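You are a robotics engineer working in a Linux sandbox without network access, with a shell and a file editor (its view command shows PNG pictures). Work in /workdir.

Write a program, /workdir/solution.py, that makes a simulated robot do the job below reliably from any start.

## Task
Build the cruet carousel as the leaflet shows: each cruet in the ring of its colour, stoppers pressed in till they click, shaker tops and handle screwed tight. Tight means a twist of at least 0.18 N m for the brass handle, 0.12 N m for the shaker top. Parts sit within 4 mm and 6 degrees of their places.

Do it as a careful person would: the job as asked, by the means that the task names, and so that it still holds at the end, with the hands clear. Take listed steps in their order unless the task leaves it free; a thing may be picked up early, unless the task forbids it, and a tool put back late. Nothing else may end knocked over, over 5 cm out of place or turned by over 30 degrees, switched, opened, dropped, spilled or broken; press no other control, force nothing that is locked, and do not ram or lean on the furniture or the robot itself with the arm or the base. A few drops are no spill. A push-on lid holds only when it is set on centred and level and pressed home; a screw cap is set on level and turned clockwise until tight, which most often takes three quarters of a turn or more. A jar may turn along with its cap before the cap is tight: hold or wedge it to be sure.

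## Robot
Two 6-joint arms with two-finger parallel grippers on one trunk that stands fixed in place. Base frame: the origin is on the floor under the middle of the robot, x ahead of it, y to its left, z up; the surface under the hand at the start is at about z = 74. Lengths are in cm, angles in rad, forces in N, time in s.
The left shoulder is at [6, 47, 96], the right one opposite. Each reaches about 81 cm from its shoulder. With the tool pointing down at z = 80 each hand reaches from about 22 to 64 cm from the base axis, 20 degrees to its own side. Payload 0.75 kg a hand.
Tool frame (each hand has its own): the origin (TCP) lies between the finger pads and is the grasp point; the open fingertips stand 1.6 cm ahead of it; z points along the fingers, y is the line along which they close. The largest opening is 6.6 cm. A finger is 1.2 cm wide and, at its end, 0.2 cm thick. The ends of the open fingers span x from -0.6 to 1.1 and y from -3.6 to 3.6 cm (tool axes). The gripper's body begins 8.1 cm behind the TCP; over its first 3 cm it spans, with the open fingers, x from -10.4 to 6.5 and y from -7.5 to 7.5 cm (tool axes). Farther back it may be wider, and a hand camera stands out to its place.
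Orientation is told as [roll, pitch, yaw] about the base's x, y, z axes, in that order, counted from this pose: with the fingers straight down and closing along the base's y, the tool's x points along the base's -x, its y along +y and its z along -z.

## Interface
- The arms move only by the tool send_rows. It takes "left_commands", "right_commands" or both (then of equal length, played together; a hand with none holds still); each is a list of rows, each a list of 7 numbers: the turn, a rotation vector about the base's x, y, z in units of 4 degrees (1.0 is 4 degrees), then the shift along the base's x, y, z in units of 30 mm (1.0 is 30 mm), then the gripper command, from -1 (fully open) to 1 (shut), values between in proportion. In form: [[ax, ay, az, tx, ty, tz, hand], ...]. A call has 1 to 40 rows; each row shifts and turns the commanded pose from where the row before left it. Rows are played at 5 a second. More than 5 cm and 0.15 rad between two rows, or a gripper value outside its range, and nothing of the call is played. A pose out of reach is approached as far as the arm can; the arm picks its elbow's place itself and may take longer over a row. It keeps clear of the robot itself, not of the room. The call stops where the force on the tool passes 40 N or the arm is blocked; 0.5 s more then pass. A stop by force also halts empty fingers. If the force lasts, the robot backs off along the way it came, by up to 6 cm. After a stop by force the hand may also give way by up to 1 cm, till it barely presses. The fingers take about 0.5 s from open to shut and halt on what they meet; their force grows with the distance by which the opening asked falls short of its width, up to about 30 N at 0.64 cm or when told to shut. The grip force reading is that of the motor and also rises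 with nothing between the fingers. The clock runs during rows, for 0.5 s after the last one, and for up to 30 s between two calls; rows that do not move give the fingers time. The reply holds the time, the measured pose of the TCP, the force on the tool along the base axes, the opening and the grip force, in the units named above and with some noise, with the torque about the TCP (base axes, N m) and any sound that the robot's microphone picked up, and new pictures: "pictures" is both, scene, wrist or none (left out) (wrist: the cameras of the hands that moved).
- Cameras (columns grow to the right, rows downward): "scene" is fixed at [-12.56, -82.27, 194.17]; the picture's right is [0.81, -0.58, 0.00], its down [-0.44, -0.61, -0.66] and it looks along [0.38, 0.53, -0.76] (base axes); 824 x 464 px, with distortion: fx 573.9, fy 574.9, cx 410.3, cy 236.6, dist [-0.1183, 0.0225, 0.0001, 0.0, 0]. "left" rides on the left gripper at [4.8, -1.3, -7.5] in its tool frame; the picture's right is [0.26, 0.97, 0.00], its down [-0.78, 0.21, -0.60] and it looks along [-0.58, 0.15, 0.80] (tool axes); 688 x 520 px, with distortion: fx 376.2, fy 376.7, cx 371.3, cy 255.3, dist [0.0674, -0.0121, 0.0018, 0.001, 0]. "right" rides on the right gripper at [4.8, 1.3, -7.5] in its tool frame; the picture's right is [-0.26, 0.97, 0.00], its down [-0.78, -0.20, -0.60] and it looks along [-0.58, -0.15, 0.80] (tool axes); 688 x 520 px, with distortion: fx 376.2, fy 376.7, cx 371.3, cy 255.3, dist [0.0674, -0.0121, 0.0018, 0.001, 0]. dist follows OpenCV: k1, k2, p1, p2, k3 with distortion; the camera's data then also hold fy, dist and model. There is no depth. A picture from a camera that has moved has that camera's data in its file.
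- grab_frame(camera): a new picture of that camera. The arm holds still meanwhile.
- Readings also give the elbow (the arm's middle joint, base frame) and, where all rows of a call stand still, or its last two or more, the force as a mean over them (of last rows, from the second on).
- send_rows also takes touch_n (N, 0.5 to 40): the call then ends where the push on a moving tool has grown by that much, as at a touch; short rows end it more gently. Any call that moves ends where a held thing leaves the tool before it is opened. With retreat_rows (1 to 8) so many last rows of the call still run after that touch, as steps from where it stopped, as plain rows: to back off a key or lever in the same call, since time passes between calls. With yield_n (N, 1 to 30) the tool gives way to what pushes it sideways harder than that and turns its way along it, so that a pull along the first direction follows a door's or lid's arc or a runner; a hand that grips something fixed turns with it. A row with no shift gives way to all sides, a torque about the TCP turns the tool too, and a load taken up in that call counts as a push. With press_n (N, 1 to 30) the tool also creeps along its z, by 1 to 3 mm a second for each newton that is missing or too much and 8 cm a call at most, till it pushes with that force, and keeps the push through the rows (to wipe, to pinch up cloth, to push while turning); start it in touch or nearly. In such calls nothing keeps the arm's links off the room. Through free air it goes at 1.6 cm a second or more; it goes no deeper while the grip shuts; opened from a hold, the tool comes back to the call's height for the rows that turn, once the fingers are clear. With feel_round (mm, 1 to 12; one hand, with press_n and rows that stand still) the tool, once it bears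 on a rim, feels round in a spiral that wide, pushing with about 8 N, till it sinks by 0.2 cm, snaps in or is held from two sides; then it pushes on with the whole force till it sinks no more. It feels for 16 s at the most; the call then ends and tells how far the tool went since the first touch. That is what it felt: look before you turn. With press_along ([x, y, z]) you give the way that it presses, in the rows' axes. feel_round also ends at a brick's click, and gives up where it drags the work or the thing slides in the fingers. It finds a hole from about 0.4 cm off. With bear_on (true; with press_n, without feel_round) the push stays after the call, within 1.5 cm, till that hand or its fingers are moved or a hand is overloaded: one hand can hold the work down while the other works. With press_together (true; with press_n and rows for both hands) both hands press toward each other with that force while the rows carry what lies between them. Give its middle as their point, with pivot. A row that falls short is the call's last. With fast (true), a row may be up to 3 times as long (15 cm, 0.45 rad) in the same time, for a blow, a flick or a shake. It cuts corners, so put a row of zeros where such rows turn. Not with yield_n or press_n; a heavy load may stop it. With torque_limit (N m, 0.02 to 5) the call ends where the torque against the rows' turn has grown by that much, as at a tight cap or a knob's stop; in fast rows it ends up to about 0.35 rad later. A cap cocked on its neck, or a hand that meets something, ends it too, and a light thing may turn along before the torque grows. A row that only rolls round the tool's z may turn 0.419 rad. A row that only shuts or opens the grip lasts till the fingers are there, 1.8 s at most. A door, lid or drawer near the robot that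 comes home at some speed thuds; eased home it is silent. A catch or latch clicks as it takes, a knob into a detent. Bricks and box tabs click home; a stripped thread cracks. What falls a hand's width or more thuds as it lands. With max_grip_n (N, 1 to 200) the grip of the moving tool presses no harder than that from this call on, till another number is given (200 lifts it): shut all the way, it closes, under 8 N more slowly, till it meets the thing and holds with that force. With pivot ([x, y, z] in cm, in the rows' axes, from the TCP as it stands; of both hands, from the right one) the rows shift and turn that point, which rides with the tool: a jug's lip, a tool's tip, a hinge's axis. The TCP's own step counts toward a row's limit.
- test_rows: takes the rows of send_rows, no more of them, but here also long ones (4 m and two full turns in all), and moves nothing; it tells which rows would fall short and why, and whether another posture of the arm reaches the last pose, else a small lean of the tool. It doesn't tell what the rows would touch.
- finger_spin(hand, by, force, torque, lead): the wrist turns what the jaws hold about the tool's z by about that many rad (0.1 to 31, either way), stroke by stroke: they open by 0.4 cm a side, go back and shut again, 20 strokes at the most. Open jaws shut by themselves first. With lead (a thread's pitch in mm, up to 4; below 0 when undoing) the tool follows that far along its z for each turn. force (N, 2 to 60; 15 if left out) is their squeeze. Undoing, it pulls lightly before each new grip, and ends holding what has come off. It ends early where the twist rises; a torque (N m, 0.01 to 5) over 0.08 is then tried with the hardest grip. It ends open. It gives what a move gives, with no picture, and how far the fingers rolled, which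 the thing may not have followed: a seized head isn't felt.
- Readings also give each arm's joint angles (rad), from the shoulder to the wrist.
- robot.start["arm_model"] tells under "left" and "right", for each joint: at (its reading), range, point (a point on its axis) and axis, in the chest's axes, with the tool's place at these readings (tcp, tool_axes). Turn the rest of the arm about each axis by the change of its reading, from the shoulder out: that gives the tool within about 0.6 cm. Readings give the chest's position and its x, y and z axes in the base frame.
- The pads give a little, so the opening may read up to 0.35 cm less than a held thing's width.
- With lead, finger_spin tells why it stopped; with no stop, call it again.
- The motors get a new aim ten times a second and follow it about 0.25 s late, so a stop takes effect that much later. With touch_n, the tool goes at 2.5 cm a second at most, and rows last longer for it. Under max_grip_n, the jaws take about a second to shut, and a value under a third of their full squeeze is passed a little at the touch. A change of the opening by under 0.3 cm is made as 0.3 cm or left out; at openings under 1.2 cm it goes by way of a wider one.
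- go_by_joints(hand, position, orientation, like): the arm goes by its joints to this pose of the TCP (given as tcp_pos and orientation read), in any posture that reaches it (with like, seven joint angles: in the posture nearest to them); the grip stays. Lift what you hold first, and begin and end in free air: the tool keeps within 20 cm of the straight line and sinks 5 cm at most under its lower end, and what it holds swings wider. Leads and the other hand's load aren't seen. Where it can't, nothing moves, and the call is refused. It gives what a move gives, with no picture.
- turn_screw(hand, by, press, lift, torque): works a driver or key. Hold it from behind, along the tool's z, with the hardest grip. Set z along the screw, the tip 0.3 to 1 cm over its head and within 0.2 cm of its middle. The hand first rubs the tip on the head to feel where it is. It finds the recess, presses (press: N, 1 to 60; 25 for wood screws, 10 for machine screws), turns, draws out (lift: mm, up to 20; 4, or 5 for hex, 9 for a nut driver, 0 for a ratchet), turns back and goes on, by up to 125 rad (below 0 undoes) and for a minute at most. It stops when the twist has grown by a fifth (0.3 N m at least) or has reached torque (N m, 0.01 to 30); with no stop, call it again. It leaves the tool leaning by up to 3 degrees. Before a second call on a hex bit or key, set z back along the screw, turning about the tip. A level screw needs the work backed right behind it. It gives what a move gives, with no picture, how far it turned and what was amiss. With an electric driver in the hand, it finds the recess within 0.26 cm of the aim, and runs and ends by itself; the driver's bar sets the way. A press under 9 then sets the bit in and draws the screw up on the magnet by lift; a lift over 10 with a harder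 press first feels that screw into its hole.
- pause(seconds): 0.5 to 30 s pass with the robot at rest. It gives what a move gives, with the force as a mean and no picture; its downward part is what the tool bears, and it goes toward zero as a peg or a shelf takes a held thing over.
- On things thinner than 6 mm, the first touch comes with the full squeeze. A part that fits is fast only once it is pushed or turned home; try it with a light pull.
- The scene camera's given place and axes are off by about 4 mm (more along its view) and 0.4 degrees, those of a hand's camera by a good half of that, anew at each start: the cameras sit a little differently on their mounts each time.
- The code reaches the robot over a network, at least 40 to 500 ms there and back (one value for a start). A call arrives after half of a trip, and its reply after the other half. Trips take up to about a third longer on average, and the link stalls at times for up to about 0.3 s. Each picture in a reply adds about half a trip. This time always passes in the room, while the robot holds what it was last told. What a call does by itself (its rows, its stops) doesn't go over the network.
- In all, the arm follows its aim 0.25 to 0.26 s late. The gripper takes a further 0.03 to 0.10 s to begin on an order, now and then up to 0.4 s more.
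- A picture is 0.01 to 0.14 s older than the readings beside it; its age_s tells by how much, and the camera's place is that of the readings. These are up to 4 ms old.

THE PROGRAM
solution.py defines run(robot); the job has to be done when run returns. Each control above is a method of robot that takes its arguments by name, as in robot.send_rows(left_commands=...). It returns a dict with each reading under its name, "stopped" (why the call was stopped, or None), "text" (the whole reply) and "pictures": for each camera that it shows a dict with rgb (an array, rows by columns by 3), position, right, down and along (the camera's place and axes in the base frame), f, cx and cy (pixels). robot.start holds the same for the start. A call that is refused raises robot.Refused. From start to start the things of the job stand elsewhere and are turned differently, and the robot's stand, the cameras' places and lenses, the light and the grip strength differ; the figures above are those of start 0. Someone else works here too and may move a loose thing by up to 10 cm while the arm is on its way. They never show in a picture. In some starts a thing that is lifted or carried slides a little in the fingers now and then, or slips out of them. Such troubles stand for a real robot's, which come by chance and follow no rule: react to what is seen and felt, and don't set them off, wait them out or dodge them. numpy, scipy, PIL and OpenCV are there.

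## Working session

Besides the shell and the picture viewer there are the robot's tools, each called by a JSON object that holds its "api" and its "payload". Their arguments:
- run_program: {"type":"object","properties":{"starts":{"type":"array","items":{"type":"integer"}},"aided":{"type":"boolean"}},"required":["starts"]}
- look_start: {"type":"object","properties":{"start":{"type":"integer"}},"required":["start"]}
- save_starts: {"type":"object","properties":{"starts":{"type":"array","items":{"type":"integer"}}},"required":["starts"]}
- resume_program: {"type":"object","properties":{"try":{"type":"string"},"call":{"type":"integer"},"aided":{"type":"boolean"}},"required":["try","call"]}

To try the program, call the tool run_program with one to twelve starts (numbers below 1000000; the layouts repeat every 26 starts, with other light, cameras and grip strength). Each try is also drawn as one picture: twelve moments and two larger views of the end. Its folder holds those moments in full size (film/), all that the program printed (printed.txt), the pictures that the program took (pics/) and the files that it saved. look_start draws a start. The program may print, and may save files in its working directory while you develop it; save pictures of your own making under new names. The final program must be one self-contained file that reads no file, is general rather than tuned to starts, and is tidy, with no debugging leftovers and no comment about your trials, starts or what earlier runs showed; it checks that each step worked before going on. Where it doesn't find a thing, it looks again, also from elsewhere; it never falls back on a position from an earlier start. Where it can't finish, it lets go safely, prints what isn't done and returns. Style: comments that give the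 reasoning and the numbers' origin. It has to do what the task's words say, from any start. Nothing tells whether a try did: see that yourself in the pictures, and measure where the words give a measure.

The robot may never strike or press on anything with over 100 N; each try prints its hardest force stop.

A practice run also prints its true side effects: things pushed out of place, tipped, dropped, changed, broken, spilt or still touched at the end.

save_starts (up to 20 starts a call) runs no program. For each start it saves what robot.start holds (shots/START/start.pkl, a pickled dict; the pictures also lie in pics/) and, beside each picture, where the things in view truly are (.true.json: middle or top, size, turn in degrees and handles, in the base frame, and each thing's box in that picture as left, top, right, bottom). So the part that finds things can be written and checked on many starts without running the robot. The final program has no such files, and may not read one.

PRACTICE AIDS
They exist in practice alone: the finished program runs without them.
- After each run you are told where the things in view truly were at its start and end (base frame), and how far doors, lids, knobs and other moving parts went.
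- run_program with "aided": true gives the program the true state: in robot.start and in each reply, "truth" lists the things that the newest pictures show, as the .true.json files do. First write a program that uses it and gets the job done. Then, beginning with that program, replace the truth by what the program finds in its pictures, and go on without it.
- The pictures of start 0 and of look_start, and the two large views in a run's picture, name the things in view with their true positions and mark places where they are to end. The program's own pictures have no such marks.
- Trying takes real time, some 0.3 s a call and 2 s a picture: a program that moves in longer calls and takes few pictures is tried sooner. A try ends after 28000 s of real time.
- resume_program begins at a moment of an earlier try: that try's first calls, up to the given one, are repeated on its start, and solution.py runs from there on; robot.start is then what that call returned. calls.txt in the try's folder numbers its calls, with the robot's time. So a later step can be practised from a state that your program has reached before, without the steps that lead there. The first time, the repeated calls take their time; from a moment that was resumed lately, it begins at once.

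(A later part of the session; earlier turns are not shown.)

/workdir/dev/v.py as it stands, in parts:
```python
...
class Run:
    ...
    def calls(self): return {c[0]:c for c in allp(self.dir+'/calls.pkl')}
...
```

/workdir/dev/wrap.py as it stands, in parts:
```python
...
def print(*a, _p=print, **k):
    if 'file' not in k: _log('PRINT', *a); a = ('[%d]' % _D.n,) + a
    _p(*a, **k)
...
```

```bash
cd /workdir; cat dev/wrap.py dev/mock.py dev/dev.sh dev/build.sh dev/tops.py dev/tops2.py dev/ed.py dev/lg
```

```text
# ---------------------------------------------------------------- development wrapper
import pickle as _pk, time as _tm, os as _os, glob as _gl, sys as _sy, traceback as _tb, resource as _rs
np.set_printoptions(precision=2, suppress=True, linewidth=220)
class _Late(BaseException): pass
class _D: troubles = 0; until = 1e18; n = 0; link = None; depth = 0; pending = None; f = None; job = None; last = ''
def _log(*a):
    if _D.f is None: _D.f = open('log.txt', 'w')
    print('%4d %6.1f %s' % (_D.n, _D.link.reply['t'] if _D.link else 0, ' ' * _D.depth) + ' '.join(str(x) for x in a), file=_D.f, flush=True)
def _sh(x):
    if isinstance(x, Arm): return x.side[0].upper()
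    if isinstance(x, Thing): return '%s%s' % (x.kind, x.pose.p) + ('' if x.pose.tilt() < .03 else '/%.0fdeg' % math.degrees(x.pose.tilt()))
    if isinstance(x, Pose): return '%s/%.2f' % (x.p, math.acos(np.clip(-x.R[2, 2], -1, 1)))
    if isinstance(x, Seat): return 'seat%s' % x.place()
    if isinstance(x, Plan): return 'plan(%.2f %s %s)' % (x.merit, x.arm and x.arm.side[0], x.grip and '%.2f' % math.acos(np.clip(-x.grip.R[2, 2], -1, 1)))
    if isinstance(x, Stroke): return 'stroke(%.2f %s %s %.2f %s)' % (x.merit, x.arm and x.arm.side[0], x.thing and x.thing.kind, x.angle, x.start and _sh(x.start))
    if isinstance(x, (float, np.floating)): return '%.2f' % x
    if isinstance(x, np.ndarray): return str(x) if x.ndim == 1 else '.'
    if isinstance(x, (list, tuple)): return '[%s]' % ' '.join(map(_sh, x)) if len(x) < 4 else '[%d]' % len(x)
    if isinstance(x, (View, Chart)): return 'v'
    return str(x)
def _trace(cls, names, after=None):
    for name in names.split():
        if not hasattr(cls, name): continue
        def make(fn, name):
            def wrapped(self, *a, **k):
                _log('>' + name, *map(_sh, ((self,) if isinstance(self, Arm) else ()) + a)); _D.depth += 1; c = _tm.process_time()
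                try: r = fn(self, *a, **k)
                finally: _D.depth -= 1
                c = _tm.process_time() - c
                if r is not None or c > 5: _log('<' + name, _sh(r), 'cpu %.0f' % c if c > 2 else '')
                return r
            return wrapped
        setattr(cls, name, make(getattr(cls, name), name))
def _after(cls, names, fn):
    for name in names.split():
        def make(old, name):
            def wrapped(self, *a, **k):
                r = old(self, *a, **k); s = fn(self, r, *a, **k)
                if s: _log('.' + name, s)
                return r
            return wrapped
        if hasattr(cls, name): setattr(cls, name, make(getattr(cls, name), name))
def _miss(arm, goal):
    pt = arm.hold.p if arm.held else np.zeros(3)
    return '%s miss %s F %s' % (_sh(arm), np.round(10 * (arm.pose().apply(pt) - goal.apply(pt)), 1), np.array(arm.reading('wrist_force')))
_after(Arm, 'approach push', lambda s, r, g, *a, **k: _miss(s, g) + ' z %.2f' % g.p[2])
_after(Arm, 'bear', lambda s, r, p, f, **k: _miss(s, p[-1]) + ' n %d f %.0f w %.2f tw %.3f' % (len(p), np.linalg.norm(f), s.opening, np.dot(s.reading('ft_torque'), s.read_pose().R[:, 2]) / s.read_pose().R[2, 2]))
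_after(Arm, 'shut', lambda s, r, *a: 'w %.2f grip %.1f' % (s.opening, s.reading('finger_force')))
_after(Hands, 'look', lambda s, r, arm, *a: '%s hold %s tilt %.1f w %.2f' % (r, arm.hold.p, math.degrees(arm.held_pose().tilt()), arm.opening))
_after(Carousel, 'measure', lambda s, r, v, t, seat: '%s %s off %s tilt %.1f' % (t.kind, r, np.round(10 * (t.pose.p - seat.place()), 1), math.degrees(t.pose.tilt())))
_after(Scout, 'take_stock', lambda s, r: ' '.join(_sh(t) for t in s.bench.things))
_after(Bench, 'watch', lambda s, r, *a: s.observer and _sh(s.observer) + _sh(s.observer.pose()) or 'none')
_after(Carousel, 'read_rings', lambda s, r, *a: str(s.rings))
_trace(Scout, 'take_stock spot miss')
_after(Wrench, 'turn', lambda s, r, *a: 'turned %.2f stiff %.2f push %.0f loose %s' % (s.seat.turned, s.stiff, s.push, s.seat.loose))
_trace(Bench, 'park')
_trace(Hands, 'pick let_go insert mount put_down put_back set_up')
_trace(Turner, 'hover_over drag spin_stroke bring_round screw_stroke screw press')
_trace(Job, 'review overview free_hand')
_look0, _fit0, _call0 = Arm.look, fit, Link.call
def _look(self):
    v = _look0(self); v.n, v.side = _D.n, self.side
    with open('views.pkl', 'ab') as f:
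        _pk.dump(dict(n=v.n, side=v.side, q=v.q, tool=(v.read_tool.p, v.read_tool.R), opening=v.opening, read=(v.read.p, v.read.R), focal=v.focal, centre=v.centre, dist=v.dist), f)
    return v
Arm.look = _look
def fit(loose, views, others=(), *a, **k):
    before = [g[0].pose.p.copy() for g, _ in loose]
    r = _fit0(loose, views, others, *a, **k)
    if len(views) <= 4:
        _log('  fit', ' '.join('%s %.2f' % (t.kind[:4], x) for t, x in r.items()), *[np.round(10 * (g[0].pose.p - b), 1) for (g, _), b in zip(loose, before)])
        _D.pending = dict(views=[(v.n, v.side, [(p.p, p.R) for p, _ in v.other_hands]) for v in views], arms={x.side: (x.chain.errors.copy(), x.chain.white) for x in _D.job.bench.arms},
                          things=[(t.kind, t.pose.p.copy(), t.pose.R.copy(), t in r) for t in dict.fromkeys([*r, *others])])
    return r
def _call(self, name, **k):
    _D.link = self
    if _D.pending:
        with open('fits.pkl', 'ab') as f: _pk.dump(_D.pending, f)
        _D.pending = None
    if _tm.time() > _D.until: _D.until += 1e9; raise _Late()
    _D.n += 1
    r = _call0(self, name, **k)
    odd = [l for l in r['text'].splitlines() if l.startswith('heard')] + ([r['stopped']] if r['stopped'] else [])
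    if odd: _log('!!', *odd)
    with open('calls.pkl', 'ab') as f: _pk.dump((_D.n, name, k, {a: b for a, b in r.items() if a != 'pictures'}), f)
    return r
Link.call = _call
def print(*a, _p=print, **k):
    if 'file' not in k: _log('PRINT', *a); a = ('[%d]' % _D.n,) + a
    _p(*a, **k)
class _P(_pk.Pickler):
    def persistent_id(self, o):
        if isinstance(o, type) and globals().get(o.__name__) is o: return ('class', o.__name__)
        if o is _D.link.robot: return ('robot', 0)
        for k, v in KINDS.items():
            if o is v: return ('kind', k)
class _U(_pk.Unpickler):
    def persistent_load(self, i):
        return globals()[i[1]] if i[0] == 'class' else _D.robot if i[0] == 'robot' else KINDS[i[1]]
_run0 = run
def run(robot):
    _D.robot = robot
    first = 0
    if robot.start['t'] > 0:
        key = np.r_[robot.start['left_tcp_pos'], robot.start['right_tcp_pos'], robot.start['t'] / 10]
        def far(f): return np.linalg.norm(np.array(_os.path.basename(f)[:-4].split('_')[3:], float) - key)
        f = min(sorted(_gl.glob('/workdir/runs/*/st/s_*.pkl'), reverse=True), key=far)
        first, _D.n, job = _U(open(f, 'rb')).load(); job.bench.link.reply.update(robot.start)
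        print('resumed', f[14:34], 'gap %.2f' % far(f))
    else:
        job = Job(robot)
    _D.job, _D.link = job, job.bench.link
    _os.makedirs('st', exist_ok=True)
    cfg = eval(open('/workdir/dev/cfg').read()); start = int(_os.getcwd().split('start')[-1])
    _D.until = _tm.time() + 60 * cfg.get('minutes', 70); _D.k = first; mode = cfg.get(start, '')
    advance = Job.advance
    def stepped(self):
        R = _D.link.reply; R.pop('pictures', None)
        key = np.r_[R['left_tcp_pos'], R['right_tcp_pos'], R['t'] / 10]
        with open('st/s_%d_%d_%s.pkl' % (_D.k, _D.n, '_'.join('%.2f' % x for x in key)), 'wb') as f: _P(f).dump((_D.k, _D.n, job))
        what = self.steps_left()[0][0] if self.checked else 'check'
        _log('== STEP', _D.k, what, 'cpu %.0f' % _tm.process_time(), 'MB', _rs.getrusage(0).ru_maxrss // 1024, 'min %.1f' % ((_tm.time() - t0) / 60)); _D.k += 1
        if what == cfg.get('stop') or _D.troubles > cfg.get('troubles', 7): raise _Late()
        try:
            if not (mode and _experiment(self, mode, what)): advance(self)
        except Trouble: _D.troubles += 1; raise
        except Exception:
            _D.troubles += 3
            _log(_tb.format_exc()); raise Trouble('CRASH ' + _tb.format_exc()[-300:])
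    Job.advance = stepped; t0 = _tm.time(); Job.__new__ = lambda *a: job; Job.__init__ = lambda *a: None
    try: _run0(robot)
    except _Late: print('wrapper stop')
    _log('== END cpu %.0f' % _tm.process_time(), 'MB', _rs.getrusage(0).ru_maxrss // 1024, 'min %.1f' % ((_tm.time() - t0) / 60))
def _lay(job, thing, flip):
    for yaws in (np.arange(12) * math.pi / 6,):
        spots = job.free_spots(thing)
        if flip: frames = [f for s in spots for f in frames_at(s + UP * thing.height, -UP)]
        else: frames = [f for s in spots[:2] for y in yaws for p in [resting(thing.kind, rests(thing.kind)[1], s, y)] for f in frames_at(p.p, p.R[:, 2])]
        plan = job.bench.plan(thing, frames, 3.0); _log('lay', _sh(plan))
        if plan.sound():
            job.pick(thing, plan); job.put_down(plan.arm, plan.put, (plan.put @ plan.grip).R); return True
def _experiment(job, mode, what):
    if mode == 'presslid' and what == 'mount a stopper' and not hasattr(job, 'did'):
        job.did = 1; lid = [t for t in job.carousel.seats if t.kind == 'lid'][0]
        try: job.press(lid); print('LID CLICKED')
        except Trouble as e: print('LID:', e)
        return True
    if mode.startswith('topple') and what == 'place the foot':
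        for word in mode.split()[1:]:
            kind = word.rstrip('!'); _log('== TOPPLE', word)
            for stage in range(7):
                try:
                    for arm in job.bench.arms:
                        if stage: job.free_hand(arm)
                    job.scout.find(job.missing([kind]))
                    thing = min(job.unmounted(kind), key=lambda t: t.pose.R[2, 2])
                    if stage == 0:
                        if thing.upright(): _lay(job, thing, False)
                        if word[-1] == '!': _lay(job, thing, True)
                        job.scout.miss(thing)
                    elif thing.upright(): print('UP', word, stage); break
                    else: job.set_up(thing)
                except (Trouble, ValueError) as e: print('topple', word, stage, repr(e))
        raise _Late()
# the whole job on a kinematic stand-in without pictures: finds crashes and planning dead ends
from v import *
import lib,traceback
class Mock:
    class Refused(Exception): pass
    def __init__(s,J):
        s.J=J; s.r=J.bench.link.reply; s.cmd={a.side:a.read_pose() for a in J.bench.arms}; s.width=2; s.calls=0; s.pics=0; s.rows=0; s.tw=0
    def send_rows(s,**k):
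        s.calls+=1; text=''
        for a in s.J.bench.arms:
            rows=k.get(a.side+'_commands')
            if not rows: continue
            assert 1<=len(rows)<=40; s.rows+=len(rows)
            for w in np.array(rows):
                assert np.linalg.norm(w[3:6]*3)<5 and np.linalg.norm(np.radians(w[:3]*4))<.15 and abs(w[6])<=1,w
                s.cmd[a.side]=s.cmd[a.side].moved(np.r_[w[3:6]*3,np.radians(w[:3]*4)])
            P=a.chain.frames(a.aim)[0] if a.aim is not None and getattr(a,'bearing_at',None) is None else a.bearing_at or s.cmd[a.side]
            q=a.chain.solve(P); s.r[a.side+'_tcp_pos']=list(P.p); s.r[a.side+'_orientation']=list(Rotation.from_matrix(P.R@TOOL_DOWN.T).as_euler('xyz'))
            s.r[a.side+'_joint angles']=list(np.insert(q,2,0)); g=rows[-1][6]
            s.r[a.side+'_grip_width']=s.width if g==1 else (1-g)*3.3
            s.r[a.side+'_ft_torque']=[0,0,s.tw]
        return dict(stopped=None,text=s.text)
    text=''
    def grab_frame(s,camera):
        s.pics+=1
        return dict(stopped=None,text='',pictures={camera:dict(rgb=np.zeros((8,8,3),np.uint8),position=[0,0,100],right=[1,0,0],down=[0,1,0],along=[0,0,1],f=376,cx=4,cy=4)})
lib.fit=lambda loose,*a,**k:{t:.6 for g,_ in loose for t in g}
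lib.scan=lambda *a,**k:None; lib.find_spin=lambda *a,**k:None; lib.best_twist=lambda t,tw,*a:(np.zeros(6),.5); lib.showing_through=lambda *a:0
Carousel.count_rings=lambda *a:None; Scout.looks_right=lambda *a:True
def rr(s,v): s.rings=list(np.random.default_rng(1).permutation(CRUETS)); s.rings=[str(x) for x in s.rings]
Carousel.read_rings=rr; Scout.find=lambda s,k:None
co,be,pr=Hands.close_on,Arm.bear,Turner.press
def close_on(s,arm,kind,goal,force): M.width=GRIPS[kind][0]-.15; return co(s,arm,kind,goal,force)
def bear(s,poses,force,**k):
    s.bearing_at=s.chain.frames(s.must_reach(poses[-1]))[0]
    loose=[(t,x) for t,x in M.J.carousel.seats.items() if x.loose]
    if loose:
        t,x=loose[0]; end={'handle':33,'top':9.4}.get(t.kind,99); M.tw=.06+(.25 if x.turned>end-.5 else 0)+(.2 if x.turned>end else 0)
        M.text='heard: snap' if t.kind=='stopper' and -force[2]>14 else ''
    r=be(s,poses,force,**k); M.text=''; s.bearing_at=None; return r
Hands.close_on,Arm.bear=close_on,bear
def note(cls,name,f):
    o=getattr(cls,name)
    def g(s,*a,**k):
        r=o(s,*a,**k); OUT.append(f(r,*a)); return r
    setattr(cls,name,g)
lean=lambda R: math.acos(np.clip(-R[2,2],-1,1))
note(Hands,'mount',lambda r,t,s,p:'%s%s%.2f'%(t.kind[:3],p.arm.side[0].upper(),lean(p.grip.R)))
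note(Hands,'set_up',lambda r,t:'(setup %s)'%t.kind)
note(Turner,'spin_stroke',lambda r,a:'(spin %.1f/%.1f)'%(r.angle,a))
note(Turner,'screw_stroke',lambda r,a:'[%.1f]'%-r.angle)
note(Turner,'press',lambda r,a:'press'); note(Turner,'drag',lambda r,a:'drag%s'%a[:2])
note(Bench,'watch',lambda r,*a:'' if M.J.bench.observer else 'NOWATCH')
if __name__=='__main__':
  for name in sys.argv[1:]:
    R=Run(name.replace('.','_start')); J=R.job(1); M=J.bench.link.robot=Mock(J); OUT=[]; t0=time.process_time()
    lib.print=lambda *a:OUT.append('\n   !%s'%a)
    for a in J.bench.arms: a.bearing_at=None
    lib.Job=lambda r:J
    try: run(None)
    except Exception: OUT.append(traceback.format_exc())
    lib.Job=Job
    print(name,'cpu %.0f calls %d rows %d pics %d'%(time.process_time()-t0,M.calls,M.rows,M.pics),' '.join(filter(None,OUT)),flush=True)
#!/bin/bash
# dev.sh "{'minutes':60, 'stop':'mount a lid', START:'mode'}": builds solution.py with the development wrapper
cd /workdir; cat src/[a-z]_*.py > dev/lib.py; cat dev/lib.py dev/wrap.py > solution.py; echo "${1:-dict()}" > dev/cfg; python -m py_compile solution.py
#!/bin/bash
cd /workdir; cat src/[a-y]_*.py > dev/lib.py; cat dev/lib.py ${1:-src/z_run.py} > solution.py
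from v import *
import re
for name in sys.argv[1:]:
  for d in sorted(glob.glob(f'/workdir/runs/{name}*')):
    R=Run(os.path.basename(d)); C=R.calls(); L=open(d+'/log.txt').read().splitlines()
    def truth(n,step):
        while n in C:
            if C[n][1]=='grab_frame' and C[n][3].get('truth'):
                T={t['name']:t for t in C[n][3]['truth']}
                if 'salt shaker' in T and 'pepper shaker' in T: return T
            n+=step
    kind=None; hand=0; out=[]
    for l in L:
        m=re.search(r'>screw (\w+)\[(.*?)\]',l)
        if m: kind=m.group(1); first=None; out=[]
        if kind!='top': continue
        n=int(l.split()[0]) if l.split() and l.split()[0].isdigit() else 0
        if '.shut' in l: first=n; tw=[]
        m=re.search(r'\.bear (\w) .* f (\d+) w (\S+) tw (\S+)',l)
        if m: side={'L':'left','R':'right'}[m.group(1)]; tw.append(round(100*float(m.group(4))))
        if '.turn' in l:
            a,b=truth(first,-1),truth(n,1)
            ys=np.unwrap([C[k][3][side+'_joint angles'][6] for k in range(first,n+1)]); 
            y0,y1=C[first][3][side+'_orientation'][2],C[n][3][side+'_orientation'][2]; dy=(y0-y1)%(2*math.pi)
            if not b: continue
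            p=C[first][3][side+'_tcp_pos']; k=min(('salt shaker','pepper shaker'),key=lambda k:np.hypot(a[k]['centre'][0]-p[0],a[k]['centre'][1]-p[1]))
            sl=(a[k]['yaw']-b[k]['yaw']+180)%360-180; pl=(a['bamboo platter']['yaw']-b['bamboo platter']['yaw']+180)%360-180
            out.append((math.degrees(dy),sl,pl))
            if 'loose False' in l: print(d[14:],k[:4],' '.join('(hand %.0f shaker %.0f platter %.0f)'%o for o in out),'net %.0f'%sum(o[0]-o[1] for o in out),tw); kind=None
from v import *
import re
for name in sys.argv[1:]:
  for d in sorted(glob.glob(f'/workdir/runs/{name}*')):
    R=Run(os.path.basename(d)); C=R.calls(); L=open(d+'/log.txt').read().splitlines()
    if not R.fits: continue
    R.use(R.fits[-1]); kind=None
    def z(n,side):
        r=C[n][3]; q=np.array(r[side+'_joint angles'])[Chain.JOINTS]
        P=R.C[side].correction(q)@Pose(r[side+'_tcp_pos'],Rotation.from_euler('xyz',r[side+'_orientation']).as_matrix()@TOOL_DOWN)
        return P.apply(UP*TIP_Z)[2]-83.26
    for l in L:
        m=re.search(r'>screw (\w+)\[(.*?)\]',l)
        if m: kind=m.group(1); 
        if kind!='top': continue
        n=int(l.split()[0]) if l.split() and l.split()[0].isdigit() else 0
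        m=re.search(r'measure top True off \[(.*?)\]',l)
        if m: meas=m.group(1).split()[2]
        if '.shut' in l: first=n; zs=[]
        m=re.search(r'\.bear (\w) .* f (\d+) w (\S+) tw (\S+)',l)
        if m: side={'L':'left','R':'right'}[m.group(1)]; zs.append('%.1f(%d)'%(10*z(n,side),100*float(m.group(4))))
        if '.turn' in l:
            print(d[14:],n,'meas',meas,'grip tip %.1f'%(10*z(first,side)),' '.join(zs))
            if 'loose False' in l: kind=None
def sub(f,a,b,cnt=1):
    f='/workdir/src/'+f if '/' not in f else f
    s=open(f).read(); assert s.count(a)>=1,(f,a); assert cnt!=1 or s.count(a)==1,(f,a,s.count(a)); open(f,'w').write(s.replace(a,b))
def cut(f,a,b,new):
    f='/workdir/src/'+f if '/' not in f else f
    s=open(f).read(); assert s.count(a)==1,(f,a,s.count(a)); i=s.index(a); j=s.index(b,i) if b else len(s); open(f,'w').write(s[:i]+new+s[j:])
#!/bin/bash
# lg 027.8 from to : log excerpt
awk -v a=$2 -v b=$3 '$1>=a && $1<=b' /workdir/runs/${1/./_start}/log.txt | grep -v -E "free_hand|>park|>overview|<overview|>let_go|>review" | cut -c1-${W:-175} | sed -E 's/ +/ /g'
```

```bash
cd /workdir; cat src/d_shape.py | sed -n 1,330p
```

```text
class Shape:
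    """A solid of revolution: its section as (radius, height) corners, going out, up and back in.

    rims lists the corners that show as crisp circles (all, if left out); limbs tells whether its
    sides show too; a hole is not solid.
    """

    def __init__(self, section, rims=None, limbs=True, solid=True):
        self.section = np.array(section, float)
        self.rims = self.section[self.section[:, 0] > 0 if rims is None else np.array(rims, int)]
        self.radius, self.height = self.section.max(axis=0)
        a, b = self.section, np.roll(self.section, -1, axis=0)
        real = (a[:, 0] > 0) | (b[:, 0] > 0)
        self.a, self.b = a[real], b[real]
        self.normals = unit((self.b - self.a)[:, ::-1] * [1.0, -1.0])
        self.limbs, self.solid = limbs, solid
        # Its outer corners and the middles between them, each with all that lies below, fill it out.
        outer = np.r_[self.section, (self.a + self.b) / 2]
        hidden = ((outer[:, None] <= outer).all(axis=2) & (outer[:, None] < outer).any(axis=2)).any(axis=1)
        self.steps = np.unique(outer[~hidden], axis=0)

    def edges(self, eye, spacing):
        """Points and tangents of the rims and limbs, as seen from eye (all in its own axes)."""
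        points, tangents = [np.zeros((0, 3))], [np.zeros((0, 3))]
        for r, z in self.rims:
            phi = np.linspace(0, 2 * math.pi, int(np.clip(2 * math.pi * r / spacing, 12, 160)), endpoint=False)
            c, s = np.cos(phi), np.sin(phi)
            points.append(np.c_[r * c, r * s, np.full(len(phi), z)])
            tangents.append(np.c_[-s, c, np.zeros(len(phi))])
        off, bearing = max(math.hypot(eye[0], eye[1]), 1e-6), math.atan2(eye[1], eye[0])
        for a, b, n in zip(self.a, self.b, self.normals) if self.limbs else ():
            cosine = (a[0] - n[1] / n[0] * (eye[2] - a[1])) / off if n[0] > 0.05 else 2.0
            if abs(cosine) < 1:
                count = max(1, int(np.linalg.norm(b - a) / spacing))
                rz = a + (b - a) * ((np.arange(count) + 0.5) / count)[:, None]
                for phi in (bearing + math.acos(cosine), bearing - math.acos(cosine)):
                    lift = np.array([heading(phi), UP])
                    points.append(rz @ lift)
                    tangents.append(np.tile(unit(b - a) @ lift, (count, 1)))
        return np.concatenate(points), np.concatenate(tangents)

    def surface(self, count=160):
        """Points spread evenly over its faces, and their normals."""
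        area = np.cumsum(np.linalg.norm(self.b - self.a, axis=1) * (self.a + self.b)[:, 0])
        k = np.arange(count)
        face = np.searchsorted(area, (k + 0.5) / count * area[-1])
        rz = self.a[face] + (self.b - self.a)[face] * (0.2 + 0.6 * (k * 0.7549 % 1))[:, None]
        out = np.c_[np.cos(k * 2.39996), np.sin(k * 2.39996)]  # the golden angle
        return np.c_[out * rz[:, :1], rz[:, 1]], np.c_[out * self.normals[face, :1], self.normals[face, 1]]

    def blocks(self, points, eye):
        """Whether the sight lines from points to eye cut one of its faces (each is a cone)."""
        d = eye - points
        far = np.linalg.norm(d, axis=1, keepdims=True)
        d = d / far
        aa = (d[:, :2] ** 2).sum(axis=1, keepdims=True)
        bb = (d[:, :2] * points[:, :2]).sum(axis=1, keepdims=True)
        cc = (points[:, :2] ** 2).sum(axis=1, keepdims=True)
        nr, nz = self.normals.T
        k0, k1 = (self.normals * self.a).sum(axis=1) - nz * points[:, 2:], -nz * d[:, 2:]
        A, B, C = nr ** 2 * aa - k1 ** 2, nr ** 2 * bb - k0 * k1, nr ** 2 * cc - k0 ** 2
        square = B * B - A * C
        hit = np.zeros(len(points), bool)
        side = self.b - self.a
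        for sign in (1.0, -1.0):
            t = (-B + sign * np.sqrt(np.maximum(square, 0))) / np.where(np.abs(A) < 1e-12, 1e-12, A)
            r = np.sqrt(np.maximum(aa * t * t + 2 * bb * t + cc, 0)) - self.a[:, 0]
            z = points[:, 2:] + t * d[:, 2:] - self.a[:, 1]
            along = (r * side[:, 0] + z * side[:, 1]) / (side ** 2).sum(axis=1)
            hit |= ((square > -1e-9) & (t > 0.06) & (t < far) & (along >= 0) & (along <= 1)
                    & (np.abs(r * nr + z * nz) < 1e-3)).any(axis=1)
        return hit


class Sphere(Shape):
    """A ball resting on its origin; only its silhouette shows."""

    def __init__(self, radius):
        angles = np.linspace(0, math.pi, 9)
        super().__init__(radius * np.c_[np.sin(angles).round(6), 1 - np.cos(angles)], rims=[])

    def edges(self, eye, spacing):
        centre = UP * self.radius
        towards, sine = unit(eye - centre), self.radius / np.linalg.norm(eye - centre)
        a = unit(np.cross(towards, [0.8, 0.6, 0.0]))
        b = np.cross(towards, a)
        phi = np.linspace(0, 2 * math.pi, int(np.clip(2 * math.pi * self.radius / spacing, 16, 80)), endpoint=False)
        c, s = np.cos(phi)[:, None], np.sin(phi)[:, None]
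        return centre + self.radius * (sine * towards + math.sqrt(1 - sine ** 2) * (c * a + s * b)), c * b - s * a


class Thing:
    """A part: its pose (origin in the middle of its underside) and its pieces, each a shape with an offset."""

    def __init__(self, kind, pose, rims_only=False):
        self.kind, self.pose = kind, pose
        self.pieces = KINDS[kind][:1] if rims_only else KINDS[kind]
        self.radius = self.pieces[0][0].radius
        self.height = self.pieces[0][0].height
        self.size = math.hypot(self.radius, self.height / 2) + 0.1  # of a sphere that holds it

    def middle(self):
        return self.pose.apply(UP * self.height / 2)

    def skin(self):
        """Points all over it, in its own axes."""
        shape = self.pieces[0][0]
        out = np.array([heading(a) for a in np.arange(20) * math.pi / 10])
        return np.concatenate([shape.surface(int(40 + 6 * self.radius ** 2))[0]] + [out * r + UP * z for r, z in shape.section])

    def upright(self):
        return self.pose.tilt() < 0.35

    def inverted(self):
        return self.pose.tilt() > math.pi - 0.35

    def away(self, point):
        """The level distance of its middle from a point, or from many."""
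        return np.linalg.norm(np.asarray(point)[..., :2] - self.middle()[:2], axis=-1)

    def posts(self):
        """Upright cylinders (x, y, radius, top) that together hold it."""
        if self.upright():
            return np.array([[*p[:2], r, p[2]] for shape, offset in self.pieces if shape.solid
                             for r, z in shape.steps for p in [self.pose.apply(offset + UP * z)]])
        tilt = self.pose.tilt()
        over = self.radius * math.sin(tilt) + 0.15 * self.height * abs(math.cos(tilt))
        return np.array([[*p[:2], self.radius, p[2] + over]
                         for p in self.pose.apply(np.outer(np.linspace(0.15, 0.85, 4) * self.height, UP))])

    def blocks(self, points, eye):
        points, eye = self.pose.local(points), self.pose.local(eye)
        near = np.linalg.norm(np.cross(unit(eye - points), UP * self.height / 2 - points), axis=1) < self.size
        hit = np.zeros(len(points), bool)
        if near.any():
            for shape, offset in self.pieces:
                if shape.solid:
                    hit[near] |= shape.blocks(points[near] - offset, eye - offset)
        return hit

    def visible(self, points, view, others):
        keep = view.in_sight(points)
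        for thing in [self] + [t for t in others if t is not self]:
            if keep.any() and (thing is self or thing.may_hide(self, view.pose.p)):
                keep[keep] = ~thing.blocks(points[keep], view.pose.p)
        return keep

    def may_hide(self, other, eye):
        a, b = self.middle() - eye, other.middle() - eye
        near, far = np.linalg.norm(a), np.linalg.norm(b)
        return (near - self.size < far + other.size
                and np.linalg.norm(a / near - b / far) < 1.3 * (self.size / near + other.size / far))

    def colours(self, views, others=(), piece=0):
        """Colours from all over one piece's visible surface, as shares of the cameras' white."""
        shape, offset = self.pieces[piece]
        points, normals = shape.surface()
        points, normals = self.pose.apply(points + offset), normals @ self.pose.R.T
        colours = [np.zeros((0, 3))]
        for view in views:
            facing = points[np.sum(unit(view.pose.p - points) * normals, axis=1) > 0.4]
            facing = facing[self.visible(facing, view, others)]
            if len(facing):
                colours.append(view.sample(view.project(facing)) / view.chain.white)
        return np.concatenate(colours)

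    def glint(self, views, others=()):
        """How much a ball's mirror image of the lamp stands out from all round it (up to about 1).

        From any side that image lies at the ball's focus, half its radius above its middle. A sharp
        one stands out by three quarters of white.
        """
        focus, rises = self.pose.p + UP * 1.5, []
        ring = np.array([0.5 * heading(a)[:2] for a in np.arange(12) * math.pi / 6])
        offsets = shift_grid(X_AXIS, Y_AXIS, 0.33, 0.08)[:, None, :2] + np.r_[np.zeros((1, 2)), ring]
        for view in views:
            if view.may_show(focus, 0.0) and self.visible(self.pose.p[None] + UP * 2.0, view, others)[0]:
                pixels = view.project(focus) + offsets * view.focal / view.pose.local(focus)[2]
                pale = (view.sample(pixels) / view.chain.white).min(axis=-1)
                rises.append((pale[:, 0] - pale[:, 1:].max(axis=1)).max())
        # In some views a hand shades the lamp.
        return float(np.percentile(rises, 70)) / 0.75 if rises else 0.0

    def outline(self, view, others=(), pixels=5.0):
        """Its visible edges in a view, about that many pixels apart: points and picture normals."""
        eye = self.pose.local(view.pose.p)
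        if not view.may_show(self.middle(), self.size):
            return np.zeros((0, 3)), np.zeros((0, 2))
        spacing = pixels * max(np.linalg.norm(eye), 6.0) / view.focal[0]
        parts = [shape.edges(eye - offset, spacing) for shape, offset in self.pieces]
        points = self.pose.apply(np.concatenate([p + offset for (p, _), (_, offset) in zip(parts, self.pieces)]))
        tangents = np.concatenate([t for _, t in parts]) @ self.pose.R.T
        keep = self.visible(points, view, others)
        points, tangents = points[keep], tangents[keep]
        along = unit(view.project(points + 0.01 * tangents) - view.project(points))
        return points, along[:, ::-1] * [1.0, -1.0]


def edge_strength(view, pixels, normals, reach):
    """Colour contrast across each edge, at offsets of half a pixel out to reach on both sides."""
    steps = np.arange(-2 * reach - 2, 2 * reach + 3) * 0.5
    line = pixels[:, None] + steps[None, :, None] * normals[:, None]
    aside = normals[:, None, ::-1] * [1.5, -1.5]
    colours = view.sample(np.stack([line - aside, line, line + aside])).mean(axis=0)
    # Dividing by the brightness's root keeps edges in the shade comparable with those in the light.
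    change = colours[:, 4:] - colours[:, :-4]
    return np.linalg.norm(change, axis=2) / np.sqrt(colours[:, 2:-2].mean(axis=2) + 15.0), steps[2:-2]


def nearest_edges(view, pixels, normals, reach):
    """For each predicted edge the offset (px) of the best edge near it, and how clear that is (0..1)."""
    strength, steps = edge_strength(view, pixels, normals, int(math.ceil(reach)) + 1)
    mid = strength[:, 1:-1]
    peak = (mid >= strength[:, :-2]) & (mid > strength[:, 2:])
    clear = mid ** 2 / (mid ** 2 + 0.9 ** 2)  # the grain alone gives about 0.3
    merit = np.where(peak, clear * np.sqrt(np.sqrt(mid)) * np.exp(-(steps[1:-1] / reach) ** 2), 0.0)
    k, rows = merit.argmax(axis=1), np.arange(len(pixels))
    left, top, right = (strength[rows, k + i] for i in range(3))
    offset = steps[k + 1] + 0.25 * (left - right) / np.minimum(left - 2 * top + right, -1e-6)
    found = merit[rows, k] > 0
    return np.where(found, offset, 0.0), np.where(found, clear[rows, k], 0.0)


def edge_equations(thing, view, others, reach):
    """Edge misses of a thing in a view: (change with its twist, misses in px, weights, points)."""
    points, normals = thing.outline(view, others)
    if len(points) < 4:
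        return np.zeros((0, 6)), np.zeros(0), np.zeros(0), np.zeros((0, 3))
    # Nearer than 20 cm, the sections' own error of some 0.3 mm outgrows a pixel.
    reach *= np.clip(20.0 / np.linalg.norm(thing.middle() - view.pose.p), 1.0, 2.0)
    offset, clear = nearest_edges(view, view.project(points), normals, reach)
    across = np.einsum("ni,nij->nj", normals, view.by_point(points))
    weight = clear / (1 + (offset / (0.35 * reach + 0.3)) ** 2) ** 2
    return np.c_[across, np.cross(points - thing.pose.p, across)], offset, weight, points


def fit(loose, views, others=(), reaches=(8, 5, 3, 2, 2), close=False):
    """Moves things until their edges lie on those of the pictures; returns for each the share that do.

    loose lists (things, spread): these things may be off together, about the first one's origin, by
    six sizes (cm, rad) along the base axes, or by twists given as rows. Each view may be off by the
    half millimetre that the calibration leaves. In close work, though, places count as the working
    hand sees them: its view, the first, stays, and the others are shifted to agree with it.
    """
    bases = [np.diag(spread) if np.ndim(spread) == 1 else np.array(spread) for _, spread in loose]
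    bases = [basis[np.abs(basis).sum(axis=1) > 0] for basis in bases]
    ends = np.cumsum([0] + [len(basis) for basis in bases])
    twists = {thing: np.zeros((ends[-1], 6)) for group, _ in loose for thing in group}
    for (group, _), basis, first in zip(loose, bases, ends):
        for thing in group:
            swing = np.cross(basis[:, 3:], thing.pose.p - group[0].pose.p)
            twists[thing][first:first + len(basis)] = np.c_[basis[:, :3] + swing, basis[:, 3:]]
    total, others = np.zeros(ends[-1]), list(dict.fromkeys([*twists, *others]))
    gives = [0.0] + [0.1] * (len(views) - 1) if close else [0.05] * len(views)
    drifts = np.zeros((len(views), 3))
    for reach in reaches:
        H, g, solutions = np.eye(len(total)), -total, []
        tally = {thing: np.array([0.0, 5.0]) for thing in twists}
        for view, give, drift in zip(views, gives, drifts):
            N = np.zeros((len(total) + 4,) * 2)
            for thing, twist in twists.items():
                J, offset, weight, _ = edge_equations(thing, view, others, reach)
                A = np.c_[J[:, :3] * give, J @ twist.T, offset]
                N += A.T @ (A * weight[:, None])
                tally[thing] += weight.sum(), len(weight)
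            N[:3, -1] -= drift
            solutions.append(np.linalg.solve(N[:3, :3] + np.eye(3), N[:3, 3:]))
            N = N[3:, 3:] - N[3:, :3] @ solutions[-1]
            H, g = H + N[:-1, :-1], g + N[:-1, -1]
        step = np.linalg.solve(H, g)
        total = total + step
        for thing, twist in twists.items():
            thing.pose = thing.pose.moved(step @ twist)
        for view, give, drift, solved in zip(views, gives, drifts, solutions) if close else ():
            drift += solved @ np.r_[-step, 1.0]
            view.shift(give * solved @ np.r_[step, -1.0])
    # A ball mirrors its surroundings, so its faint edge says little about whether it is there.
    return {thing: thing.glint(views, others) if thing.kind == "ball" else good / count
            for thing, (good, count) in tally.items()}


def showing_through(thing, host, views, others):
    """The share that shows of those of the host's edges which the thing would hide if it were there."""
    good, count = 0.0, 5.0
    for view in views:
        points, normals = host.outline(view, [other for other in others if other is not thing], 3.0)
        behind = thing.blocks(points, view.pose.p)
        if behind.sum() > 3:
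            offset, clear = nearest_edges(view, view.project(points[behind]), normals[behind], 2)
            good, count = good + (clear / (1 + offset ** 2) ** 2).sum(), count + behind.sum()
    return good / count


def shift_grid(first, second, reach, step):
    """Twists that shift along two directions by up to reach."""
    ticks = np.arange(-round(reach / step), round(reach / step) + 1) * step
    return np.array([np.r_[a * first + b * second, 0, 0, 0] for a in ticks for b in ticks if math.hypot(a, b) <= reach])


def best_twist(things, twists, views, others):
    """Of many small motions about the first thing's origin the one that matches best, and how well (0..1)."""
    origin, others = things[0].pose.p, list(dict.fromkeys([*things, *others]))
    turns = Rotation.from_rotvec(twists[:, 3:]).as_matrix()
    score, count = np.zeros(len(twists)), 1
    for view in views:
        points, normals = (np.concatenate(part) for part in zip(*[thing.outline(view, others, 8.0) for thing in things]))
        if len(points):
            pixels = view.project((points - origin) @ turns.transpose(0, 2, 1) + origin + twists[:, None, :3])
            across, along = (np.sum((np.sqrt(view.sample(pixels + d) + 15) - np.sqrt(view.sample(pixels - d) + 15)) ** 2, axis=-1)
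                             for d in (1.3 * normals, normals[:, ::-1] * [1.3, -1.3]))
            score, count = score + (across / (across + 3 * along + 0.3)).sum(axis=1), count + len(points)
    # Chance moves the score by a quarter of the count's root; a motion has to gain more than that.
    size = np.linalg.norm(twists, axis=1)
    best = np.argmax(score - 0.6 * math.sqrt(count) * np.sqrt(size / size.max()))
    return twists[best], score[best] / (count + 10)


def scan(things, twists, views, others=()):
    """Moves things by the best of these twists.

    This finds the right edges where fit, which goes to the nearest ones, would settle on wrong ones.
    """
    twist, origin = best_twist(things, twists, views, others)[0], things[0].pose.p
    for thing in things:
        thing.pose = Pose(origin + twist[:3], turn(twist[3:])) @ thing.pose.shifted(-origin)
```

```bash
cd /workdir/dev; cat v.py; cat > /tmp/q1.py <<'E'
from v import *
import collections,re
seen=collections.Counter(); ex={}
for d in sorted(glob.glob('/workdir/runs/02[567]_*')):
    R=Run(os.path.basename(d))
    try: C=R.calls()
    except Exception as e: continue
    for n,c in C.items():
        t=c[3]['text']
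        for l in t.splitlines():
            k=re.sub(r'-?\d+\.?\d*','#',l)[:150]
            if k.startswith(('left_','right_','t:','chest')): continue
            seen[(k,bool(c[3]['stopped']))]+=1; ex.setdefault((k,bool(c[3]['stopped'])),(d[14:],n,l[:400],c[3]['stopped']))
for k,v in seen.most_common(50): print(v,k[1],ex[k])
E
PYTHONPATH=. python /tmp/q1.py
```

```text
from tools import *
def allp(f):
    out=[]
    with open(f,'rb') as h:
        while True:
            try: out.append(pickle.load(h))
            except EOFError: return out
class Run:
    def __init__(self,name):
        self.dir=glob.glob(f'/workdir/runs/{name}')[0]; self.s=int(self.dir.split('start')[1])
        self.meta={d['n']:d for d in allp(self.dir+'/views.pkl')}; self.fits=allp(self.dir+'/fits.pkl') if os.path.exists(self.dir+'/fits.pkl') else []
        self.st=start_of(self.s%26); self.C={h:Chain(self.st,h) for h in('left','right')}
        if self.fits: self.use(self.fits[0])
    def calls(self): return {c[0]:c for c in allp(self.dir+'/calls.pkl')}
    def use(self,F):
        for h,c in self.C.items(): c.errors,c.white=F['arms'][h]
    def view(self,n):
        d=self.meta[n]; R=d['read'][1]; f=sorted(glob.glob(self.dir+'/pics/*.png'),key=lambda x:int(os.path.basename(x).split('_')[0]))[-len(self.meta):][list(self.meta).index(n)]
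        assert d['side'] in f; rgb=cv2.imread(f)[:,:,::-1]
        pic=dict(rgb=rgb,position=d['read'][0],right=R[:,0],down=R[:,1],along=R[:,2],f=d['focal'][0],fy=d['focal'][1],cx=d['centre'][0],cy=d['centre'][1],dist=d['dist'])
        v=View(pic,self.C[d['side']],d['q'],Pose(*d['tool']),d['opening']); v.h=d['side']; v.n=n; return v
    def snap(self,n):
        F=[f for f in self.fits if max(v[0] for v in f['views'])<=n][-1]; self.use(F)
        V=[self.view(v[0]) for v in F['views']]
        for v,m in zip(V,F['views']): v.other_hands=[(Pose(*p),hand_hulls(V[0].opening)) for p in m[2]]
        T=[Thing(k,Pose(p,R)) for k,p,R,_ in F['things']]
        return V,T,[t for t,x in zip(T,F['things']) if x[3]]
    def job(self,step):
        import lib
        f=glob.glob(f'{self.dir}/st/s_{step}_*.pkl')[0]
        class U(pickle.Unpickler):
            def persistent_load(s,i): return getattr(lib,i[1]) if i[0]=='class' else None if i[0]=='robot' else KINDS[i[1]]
        return U(open(f,'rb')).load()[2]
if __name__=='__main__':
    ims=[]; half=float(sys.argv[1])
    for a in sys.argv[2:]:
        name,ns=a.split(':'); R=Run(name.replace('.','_start'))
        for n in map(int,ns.split(',')):
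            V,T,L=R.snap(n)
            for v in V[:2]:
                for things in ((),T):
                    im=zoom(v,L[0].middle(),half,320,things) if half else (overlay(v,T) if things else None)
                    if im is not None: cv2.putText(im,f'{name}:{v.n}{v.h[0]}',(3,12),0,.45,(0,255,255),1); ims.append(im)
    cv2.imwrite('/workdir/v/a.png',mont(ims,4 if half else 2))Traceback (most recent call last):
  File "/tmp/q1.py", line 1, in <module>
    from v import *
  File "/workdir/dev/v.py", line 1, in <module>
    from tools import *
  File "/workdir/dev/tools.py", line 2, in <module>
    from lib import *
  File "/workdir/dev/lib.py", line 4, in <module>
    import cv2
ModuleNotFoundError: No module named 'cv2'
```

```bash
cd /workdir; cat src/f_find.py | sed -n 1,270p
```

```text
def calibrate(views, chains, tracks, things=(), rounds=12):
    """Finds both arms' reading errors from the feature tracks and, once found, the parts' edges.

    The features tie the views together; the parts, which stand at known heights, fix the rest.
    Returns the share of the features that fit.
    """
    prior, each = np.tile(Chain.SPREAD, len(chains)) ** -2.0, len(Chain.SPREAD)
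    for k in range(rounds):
        H, g, follow, share = feature_equations(views, chains, tracks, 1.5 if things else max(1.5, 40 * 0.6 ** k))
        H, g = H + np.diag(prior), g + prior * np.concatenate([chain.errors for chain in chains])
        solutions = []
        for thing in things:
            rows = [np.zeros((0, len(g) + 4))]
            for view in views:
                J, offset, weight, points = edge_equations(thing, view, things, max(2.0, 6.0 - 1.5 * k))
                by_error = np.zeros((len(J), len(g)))
                first = each * chains.index(view.chain)
                by_camera = -np.c_[J[:, :3], np.cross(points - view.pose.p, J[:, :3])]
                by_error[:, first:first + each] = by_camera @ view.by_errors()
                # Neighbouring edge points err alike: a part counts for some 40 of them in a view.
                weight = weight * 40.0 / (40.0 + weight.sum()) / 0.5 ** 2
                rows.append(np.c_[J[:, [0, 1, 5]], by_error, -offset] * np.sqrt(weight)[:, None])
            A = np.concatenate(rows)
            N = A.T @ A
            solved = np.linalg.solve(N[:3, :3] + np.diag([1.0, 1.0, 100.0]), N[:3, 3:])
            N = N[3:, 3:] - N[3:, :3] @ solved
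            H, g = H + N[:-1, :-1], g + N[:-1, -1]
            solutions.append(solved)
        step = -np.linalg.solve(H, g)
        follow(step)
        for thing, solved in zip(things, solutions):
            x, y, spin = -solved @ np.r_[step, 1.0]
            thing.pose = thing.pose.moved(np.array([x, y, 0, 0, 0, spin]))
        for i, chain in enumerate(chains):
            chain.errors += step[each * i:each * i + each]
        for view in views:
            view.update()
    return share


class Chart:
    """A patch of the table as the views show it from above, level by level."""

    def __init__(self, views, low, high, cell=0.1):
        self.views, self.cell = views, cell
        self.xs, self.ys = (np.arange(a, b, cell) for a, b in zip(low, high))
        self.fields = {}

    def points(self, z, stride=1):
        x, y = np.meshgrid(self.xs[::stride], self.ys[::stride], indexing="ij")
        return np.stack([x, y, np.full(x.shape, z)], axis=-1)

    def from_above(self, view, z):
        """A view redrawn on the level z: (slices of the chart, colours, weights); None if it shows none of it."""
        coarse = self.points(z, 8)
        pixels = view.project(coarse).astype(np.float32)
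        rise = view.pose.p - coarse
        far = np.linalg.norm(rise, axis=-1)
        # Far and slanting parts of a view are too coarse to count.
        weight = view.clear_at(pixels) * np.clip(2.5 * (rise[..., 2] / far - 0.35), 0, 1) * np.clip((50 - far) / 20, 0, 1)
        i, j = np.nonzero(weight)
        if len(i) < 4 or i.min() == i.max() or j.min() == j.max():
            return None
        part = np.s_[i.min():i.max() + 1, j.min():j.max() + 1]
        size = (8 * (j.max() - j.min()), 8 * (i.max() - i.min()))
        fine = [cv2.warpAffine(a[part].astype(np.float32), np.diag([8.0, 8.0, 1.0])[:2], size) for a in (pixels, weight)]
        return (np.s_[8 * i.min():8 * i.max(), 8 * j.min():8 * j.max()],
                cv2.remap(view.smooth, fine[0], None, cv2.INTER_LINEAR).astype(np.float32), fine[1] * view.clear_at(fine[0]))

    def field(self, z):
        """The mean direction of edges on a level: cosine and sine of twice their normal's angle, by their strength.

        Edges that truly lie on the level agree between the views; all others average out.
        """
        z = round(z, 1)
        if z not in self.fields:
            total = np.zeros((3, len(self.xs), len(self.ys)), np.float32)
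            for view in self.views:
                drawn = self.from_above(view, z)
                if drawn:
                    part, colours, weight = drawn
                    root = np.sqrt(colours + 15.0)  # as in edge_strength
                    gx, gy = (cv2.Sobel(root, cv2.CV_32F, *order) for order in ((0, 1), (1, 0)))
                    xx, yy, xy = (np.einsum("ijk,ijk->ij", a, b) for a, b in ((gx, gx), (gy, gy), (gx, gy)))
                    total[:, part[0], part[1]] += weight * np.array([xx - yy, 2 * xy, xx + yy + 1.5]) / (xx + yy + 1.5)
            self.fields[z] = (total[:2] / (total[2] + 0.15)).astype(np.float16)
        return self.fields[z]

    def match(self, points, tangents):
        """How well edges through these points, with x and y counted from each place of the chart, show (up to 1)."""
        n = int(np.abs(points[:, :2]).max() / self.cell) + 3
        cells = np.round(points[:, :2] / self.cell).astype(int) + n
        twice = 2 * np.arctan2(tangents[:, 0], -tangents[:, 1])
        score = np.zeros((len(self.xs), len(self.ys)), np.float32)
        for z in np.unique(points[:, 2].round(1)):
            own = points[:, 2].round(1) == z
            for field, part in zip(self.field(z), (np.cos, np.sin)):
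                kernel = np.zeros((2 * n + 1, 2 * n + 1), np.float32)
                np.add.at(kernel, tuple(cells[own].T), part(twice[own]) / len(points))
                score += cv2.filter2D(field.astype(np.float32), -1, cv2.GaussianBlur(kernel, (0, 0), 0.7),
                                      borderType=cv2.BORDER_CONSTANT)
        return score

    def glints(self, z):
        """How far small white spots on a level stand out from their surroundings, as a share of white."""
        total = np.zeros((2, len(self.xs), len(self.ys)), np.float32)
        disc = cv2.getStructuringElement(cv2.MORPH_ELLIPSE, (int(1.1 / self.cell),) * 2)
        for view in self.views:
            drawn = self.from_above(view, z)
            if drawn:
                part, colours, weight = drawn
                spots = cv2.morphologyEx((colours / view.chain.white).min(axis=2).astype(np.float32), cv2.MORPH_TOPHAT, disc)
                total[:, part[0], part[1]] += weight * np.array([spots, np.ones_like(spots)])
        return total[0] / (total[1] + 0.15)

    def peaks(self, score, count):
        """The cells of the highest scores that lie at least 1.2 cm apart."""
        cells, score, n = [], score.copy(), int(1.2 / self.cell)
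        for _ in range(count):
            i, j = np.unravel_index(score.argmax(), score.shape)
            cells.append((i, j))
            score[max(i - n, 0):i + n + 1, max(j - n, 0):j + n + 1] = -1
        return cells


# The circles (radius, height) by which each kind is first spotted from above.
MARKS = {
    "foot": [(5.32, 1.55), (3.89, 1.55), (8.5, 1.0)],
    "cage": [(6.1, 1.0), (0.65, 1.87)],
    "platter": [(9.8, 0.95), (1.69, 3.22)],
    "collar": [(1.4, 0.8), (0.5, 0.8)],
    "handle": [(0.78, 6.33), (1.27, 5.81)],
    "pepper": [(1.4, 6.0), (1.03, 6.0)],
    "salt": [(1.4, 6.0), (1.03, 6.0)],
    "chilli": [(2.0, 4.8), (1.64, 4.8)],
    "vinegar": [(1.08, 7.62), (0.65, 7.62)],
    "soy": [(1.08, 7.62), (0.65, 7.62)],
    "lid": [(2.0, 0.98)],
    "stopper": [(0.8, 2.58), (1.1, 2.0)],
    "top": [(1.66, 1.56)],
}


def rests(kind):
    """The poses in which a part can rest on level ground at height zero, the upright one first."""
    shape = KINDS[kind][0][0]
    poses = [Pose(np.zeros(3))]
    if kind not in ("foot", "cage", "platter", "ball"):
        section = np.r_[shape.section, shape.section * [-1, 1]]
        corners = section[ConvexHull(section).vertices]
        centre = np.array([0.0, shape.surface()[0][:, 2].mean()])
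        for a, b in zip(corners, np.roll(corners, -1, axis=0)):
            nr, nz = unit((b - a)[::-1] * [1.0, -1.0])
            length = np.linalg.norm(b - a)
            if nr > 0.1 and length > 1.0 and 0.15 < (centre - a) @ (b - a) / length ** 2 < 0.85:
                poses.append(Pose(UP * (a @ [nr, nz]), turn([0.0, math.atan2(nr, -nz), 0.0])))
        if kind not in ("collar", "lid"):  # the collar is the same either way up; the lid can't stand on its knob
            poses.append(Pose(UP * shape.height, turn([0.0, math.pi, 0.0])))
    return poses


def resting(kind, rest, place, yaw):
    """The pose of a part that rests as in rest, turned by yaw, with its middle over a place on the ground."""
    return Pose(place, turn(UP * yaw)) @ rest.shifted(-Thing(kind, rest).middle() * [1, 1, 0])


def matches(chart, thing):
    """For each yaw that matters, how well a thing at its height would show at each place of the chart."""
    rest = thing.pose
    if thing.kind == "ball":
        yield 0.0, chart.glints(rest.p[2] + 1.5)
    elif thing.upright():
        ring = np.array([heading(a) for a in np.arange(400) * math.pi / 200])
        marks = [(r * ring + UP * (rest.p[2] + z), np.cross(UP, ring)) for r, z in MARKS[thing.kind]]
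        yield 0.0, chart.match(*(np.concatenate(part) for part in zip(*marks)))
    else:
        # Its edges as seen from above, as far as they run level, each put on the nearest half centimetre.
        eye = rest.local(thing.middle() + [0.1, 0.1, 60.0])
        points, tangents = thing.pieces[0][0].edges(eye, 0.05)
        points, tangents = rest.apply(points), tangents @ rest.R.T
        keep = (np.abs(tangents[:, 2]) < 0.6) & ~thing.blocks(points, rest.apply(eye))
        points, tangents = points[keep] - thing.middle() * [1, 1, 0], tangents[keep]
        points[:, 2] = np.round(points[:, 2] * 2) / 2
        for yaw in np.arange(1 if thing.inverted() else 24) * math.pi / 12:
            yield yaw, chart.match(points @ turn(UP * yaw).T, tangents @ turn(UP * yaw).T)


def candidates(chart, kind, rest, free, count):
    """Things of a kind, resting in the pose rest, at the likeliest of the chart's free places."""
    thing = Thing(kind, rest)
    score, best_yaw = np.full(free.shape, -1.0), np.zeros(free.shape)
    for yaw, trial in matches(chart, thing):
        better = free & (trial > score)
        score[better], best_yaw[better] = trial[better], yaw
    things = []
    for i, j in chart.peaks(score, count):
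        if score[i, j] > 0.15:
            things.append(Thing(kind, resting(kind, rest, [chart.xs[i], chart.ys[j], 0.0], best_yaw[i, j])))
            if len(thing.pieces) > 1:
                find_spin(things[-1], chart.views)
    return things


def find_spin(thing, views, others=()):
    """Turns the cage or the platter about its axis until its pockets or rings lie on those of the pictures.

    It turns by half their pitch at the most, so each piece keeps its number.
    """
    pitch = 2 * math.pi / (len(thing.pieces) - 1)
    shape, offset = thing.pieces[1]
    spins = np.arange(-0.5, 0.5, 0.01) * pitch
    phi = np.arange(20) * math.pi / 10
    out = np.c_[np.cos(phi), np.sin(phi), 0 * phi]
    centres = np.array([[turn(UP * spin) @ piece[1] for piece in thing.pieces[1:]] for spin in spins])
    total, count = np.zeros(len(spins)), np.zeros(len(spins))
    for view in views:
        if view.may_show(thing.middle(), thing.size):
            # Inside a pocket or ring the colour is another than just outside.
            inner, outer = (view.project(thing.pose.apply(centres[:, :, None] + out * (shape.radius + d)
                                                          + UP * (shape.height + 1.0) / 2)) for d in (-0.45, 0.45))
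            flat = inner.reshape(len(spins), -1, 2).astype(np.float32)
            clear = view.clear_at(flat) * view.clear_at(outer.reshape(flat.shape).astype(np.float32))
            change = np.linalg.norm(np.sqrt(view.sample(inner) + 15) - np.sqrt(view.sample(outer) + 15), axis=-1)
            total += (np.minimum(change, 3.0).reshape(clear.shape) * clear).sum(axis=1)
            count += clear.sum(axis=1)
    thing.pose = Pose(thing.pose.p, thing.pose.R @ turn(UP * spins[np.argmax(total / (count + 10))]))


class Plate:
    """A flat rectangle with round corners that lies roughly square to the robot: a tray or the ball strip."""

    def __init__(self, pose, half, corner):
        self.pose, self.half, self.corner = pose, np.array(half), corner

    def border(self, spacing, inset=0.0):
        """Points and tangents along its straight edges."""
        points, tangents = [], []
        for axis, sign in ((0, 1), (0, -1), (1, 1), (1, -1)):
            length = self.half[1 - axis] - max(self.corner, inset)
            for t in np.linspace(-length, length, int(2 * length / spacing) + 2):
                points.append(np.eye(3)[axis] * sign * (self.half[axis] - inset) + np.eye(3)[1 - axis] * t)
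                tangents.append(np.eye(3)[1 - axis])
        return self.pose.apply(points), np.array(tangents) @ self.pose.R.T

    def outside(self, points):
        """How far points lie outside it, seen from above; below zero within."""
        beyond = np.abs((points[..., :2] - self.pose.p[:2]) @ self.pose.R[:2, :2]) - self.half
        return np.linalg.norm(np.maximum(beyond, 0), axis=-1) + np.minimum(beyond.max(axis=-1), 0)


def find_plate(chart, half, corner, z, allowed):
    """The best match for a plate with its top at z and its middle at an allowed place: (score, plate)."""
    best = (-1.0, None)
    for yaw in np.radians(np.arange(-15.0, 15.1)):
        plate = Plate(Pose(UP * z, turn(UP * yaw)), half, corner)
        score = np.where(allowed, chart.match(*plate.border(chart.cell)), -1)
        (i, j), = chart.peaks(score, 1)
        plate.pose.p[:2] = chart.xs[i], chart.ys[j]
        best = max(best, (score[i, j], plate), key=lambda b: b[0])
    return best
```

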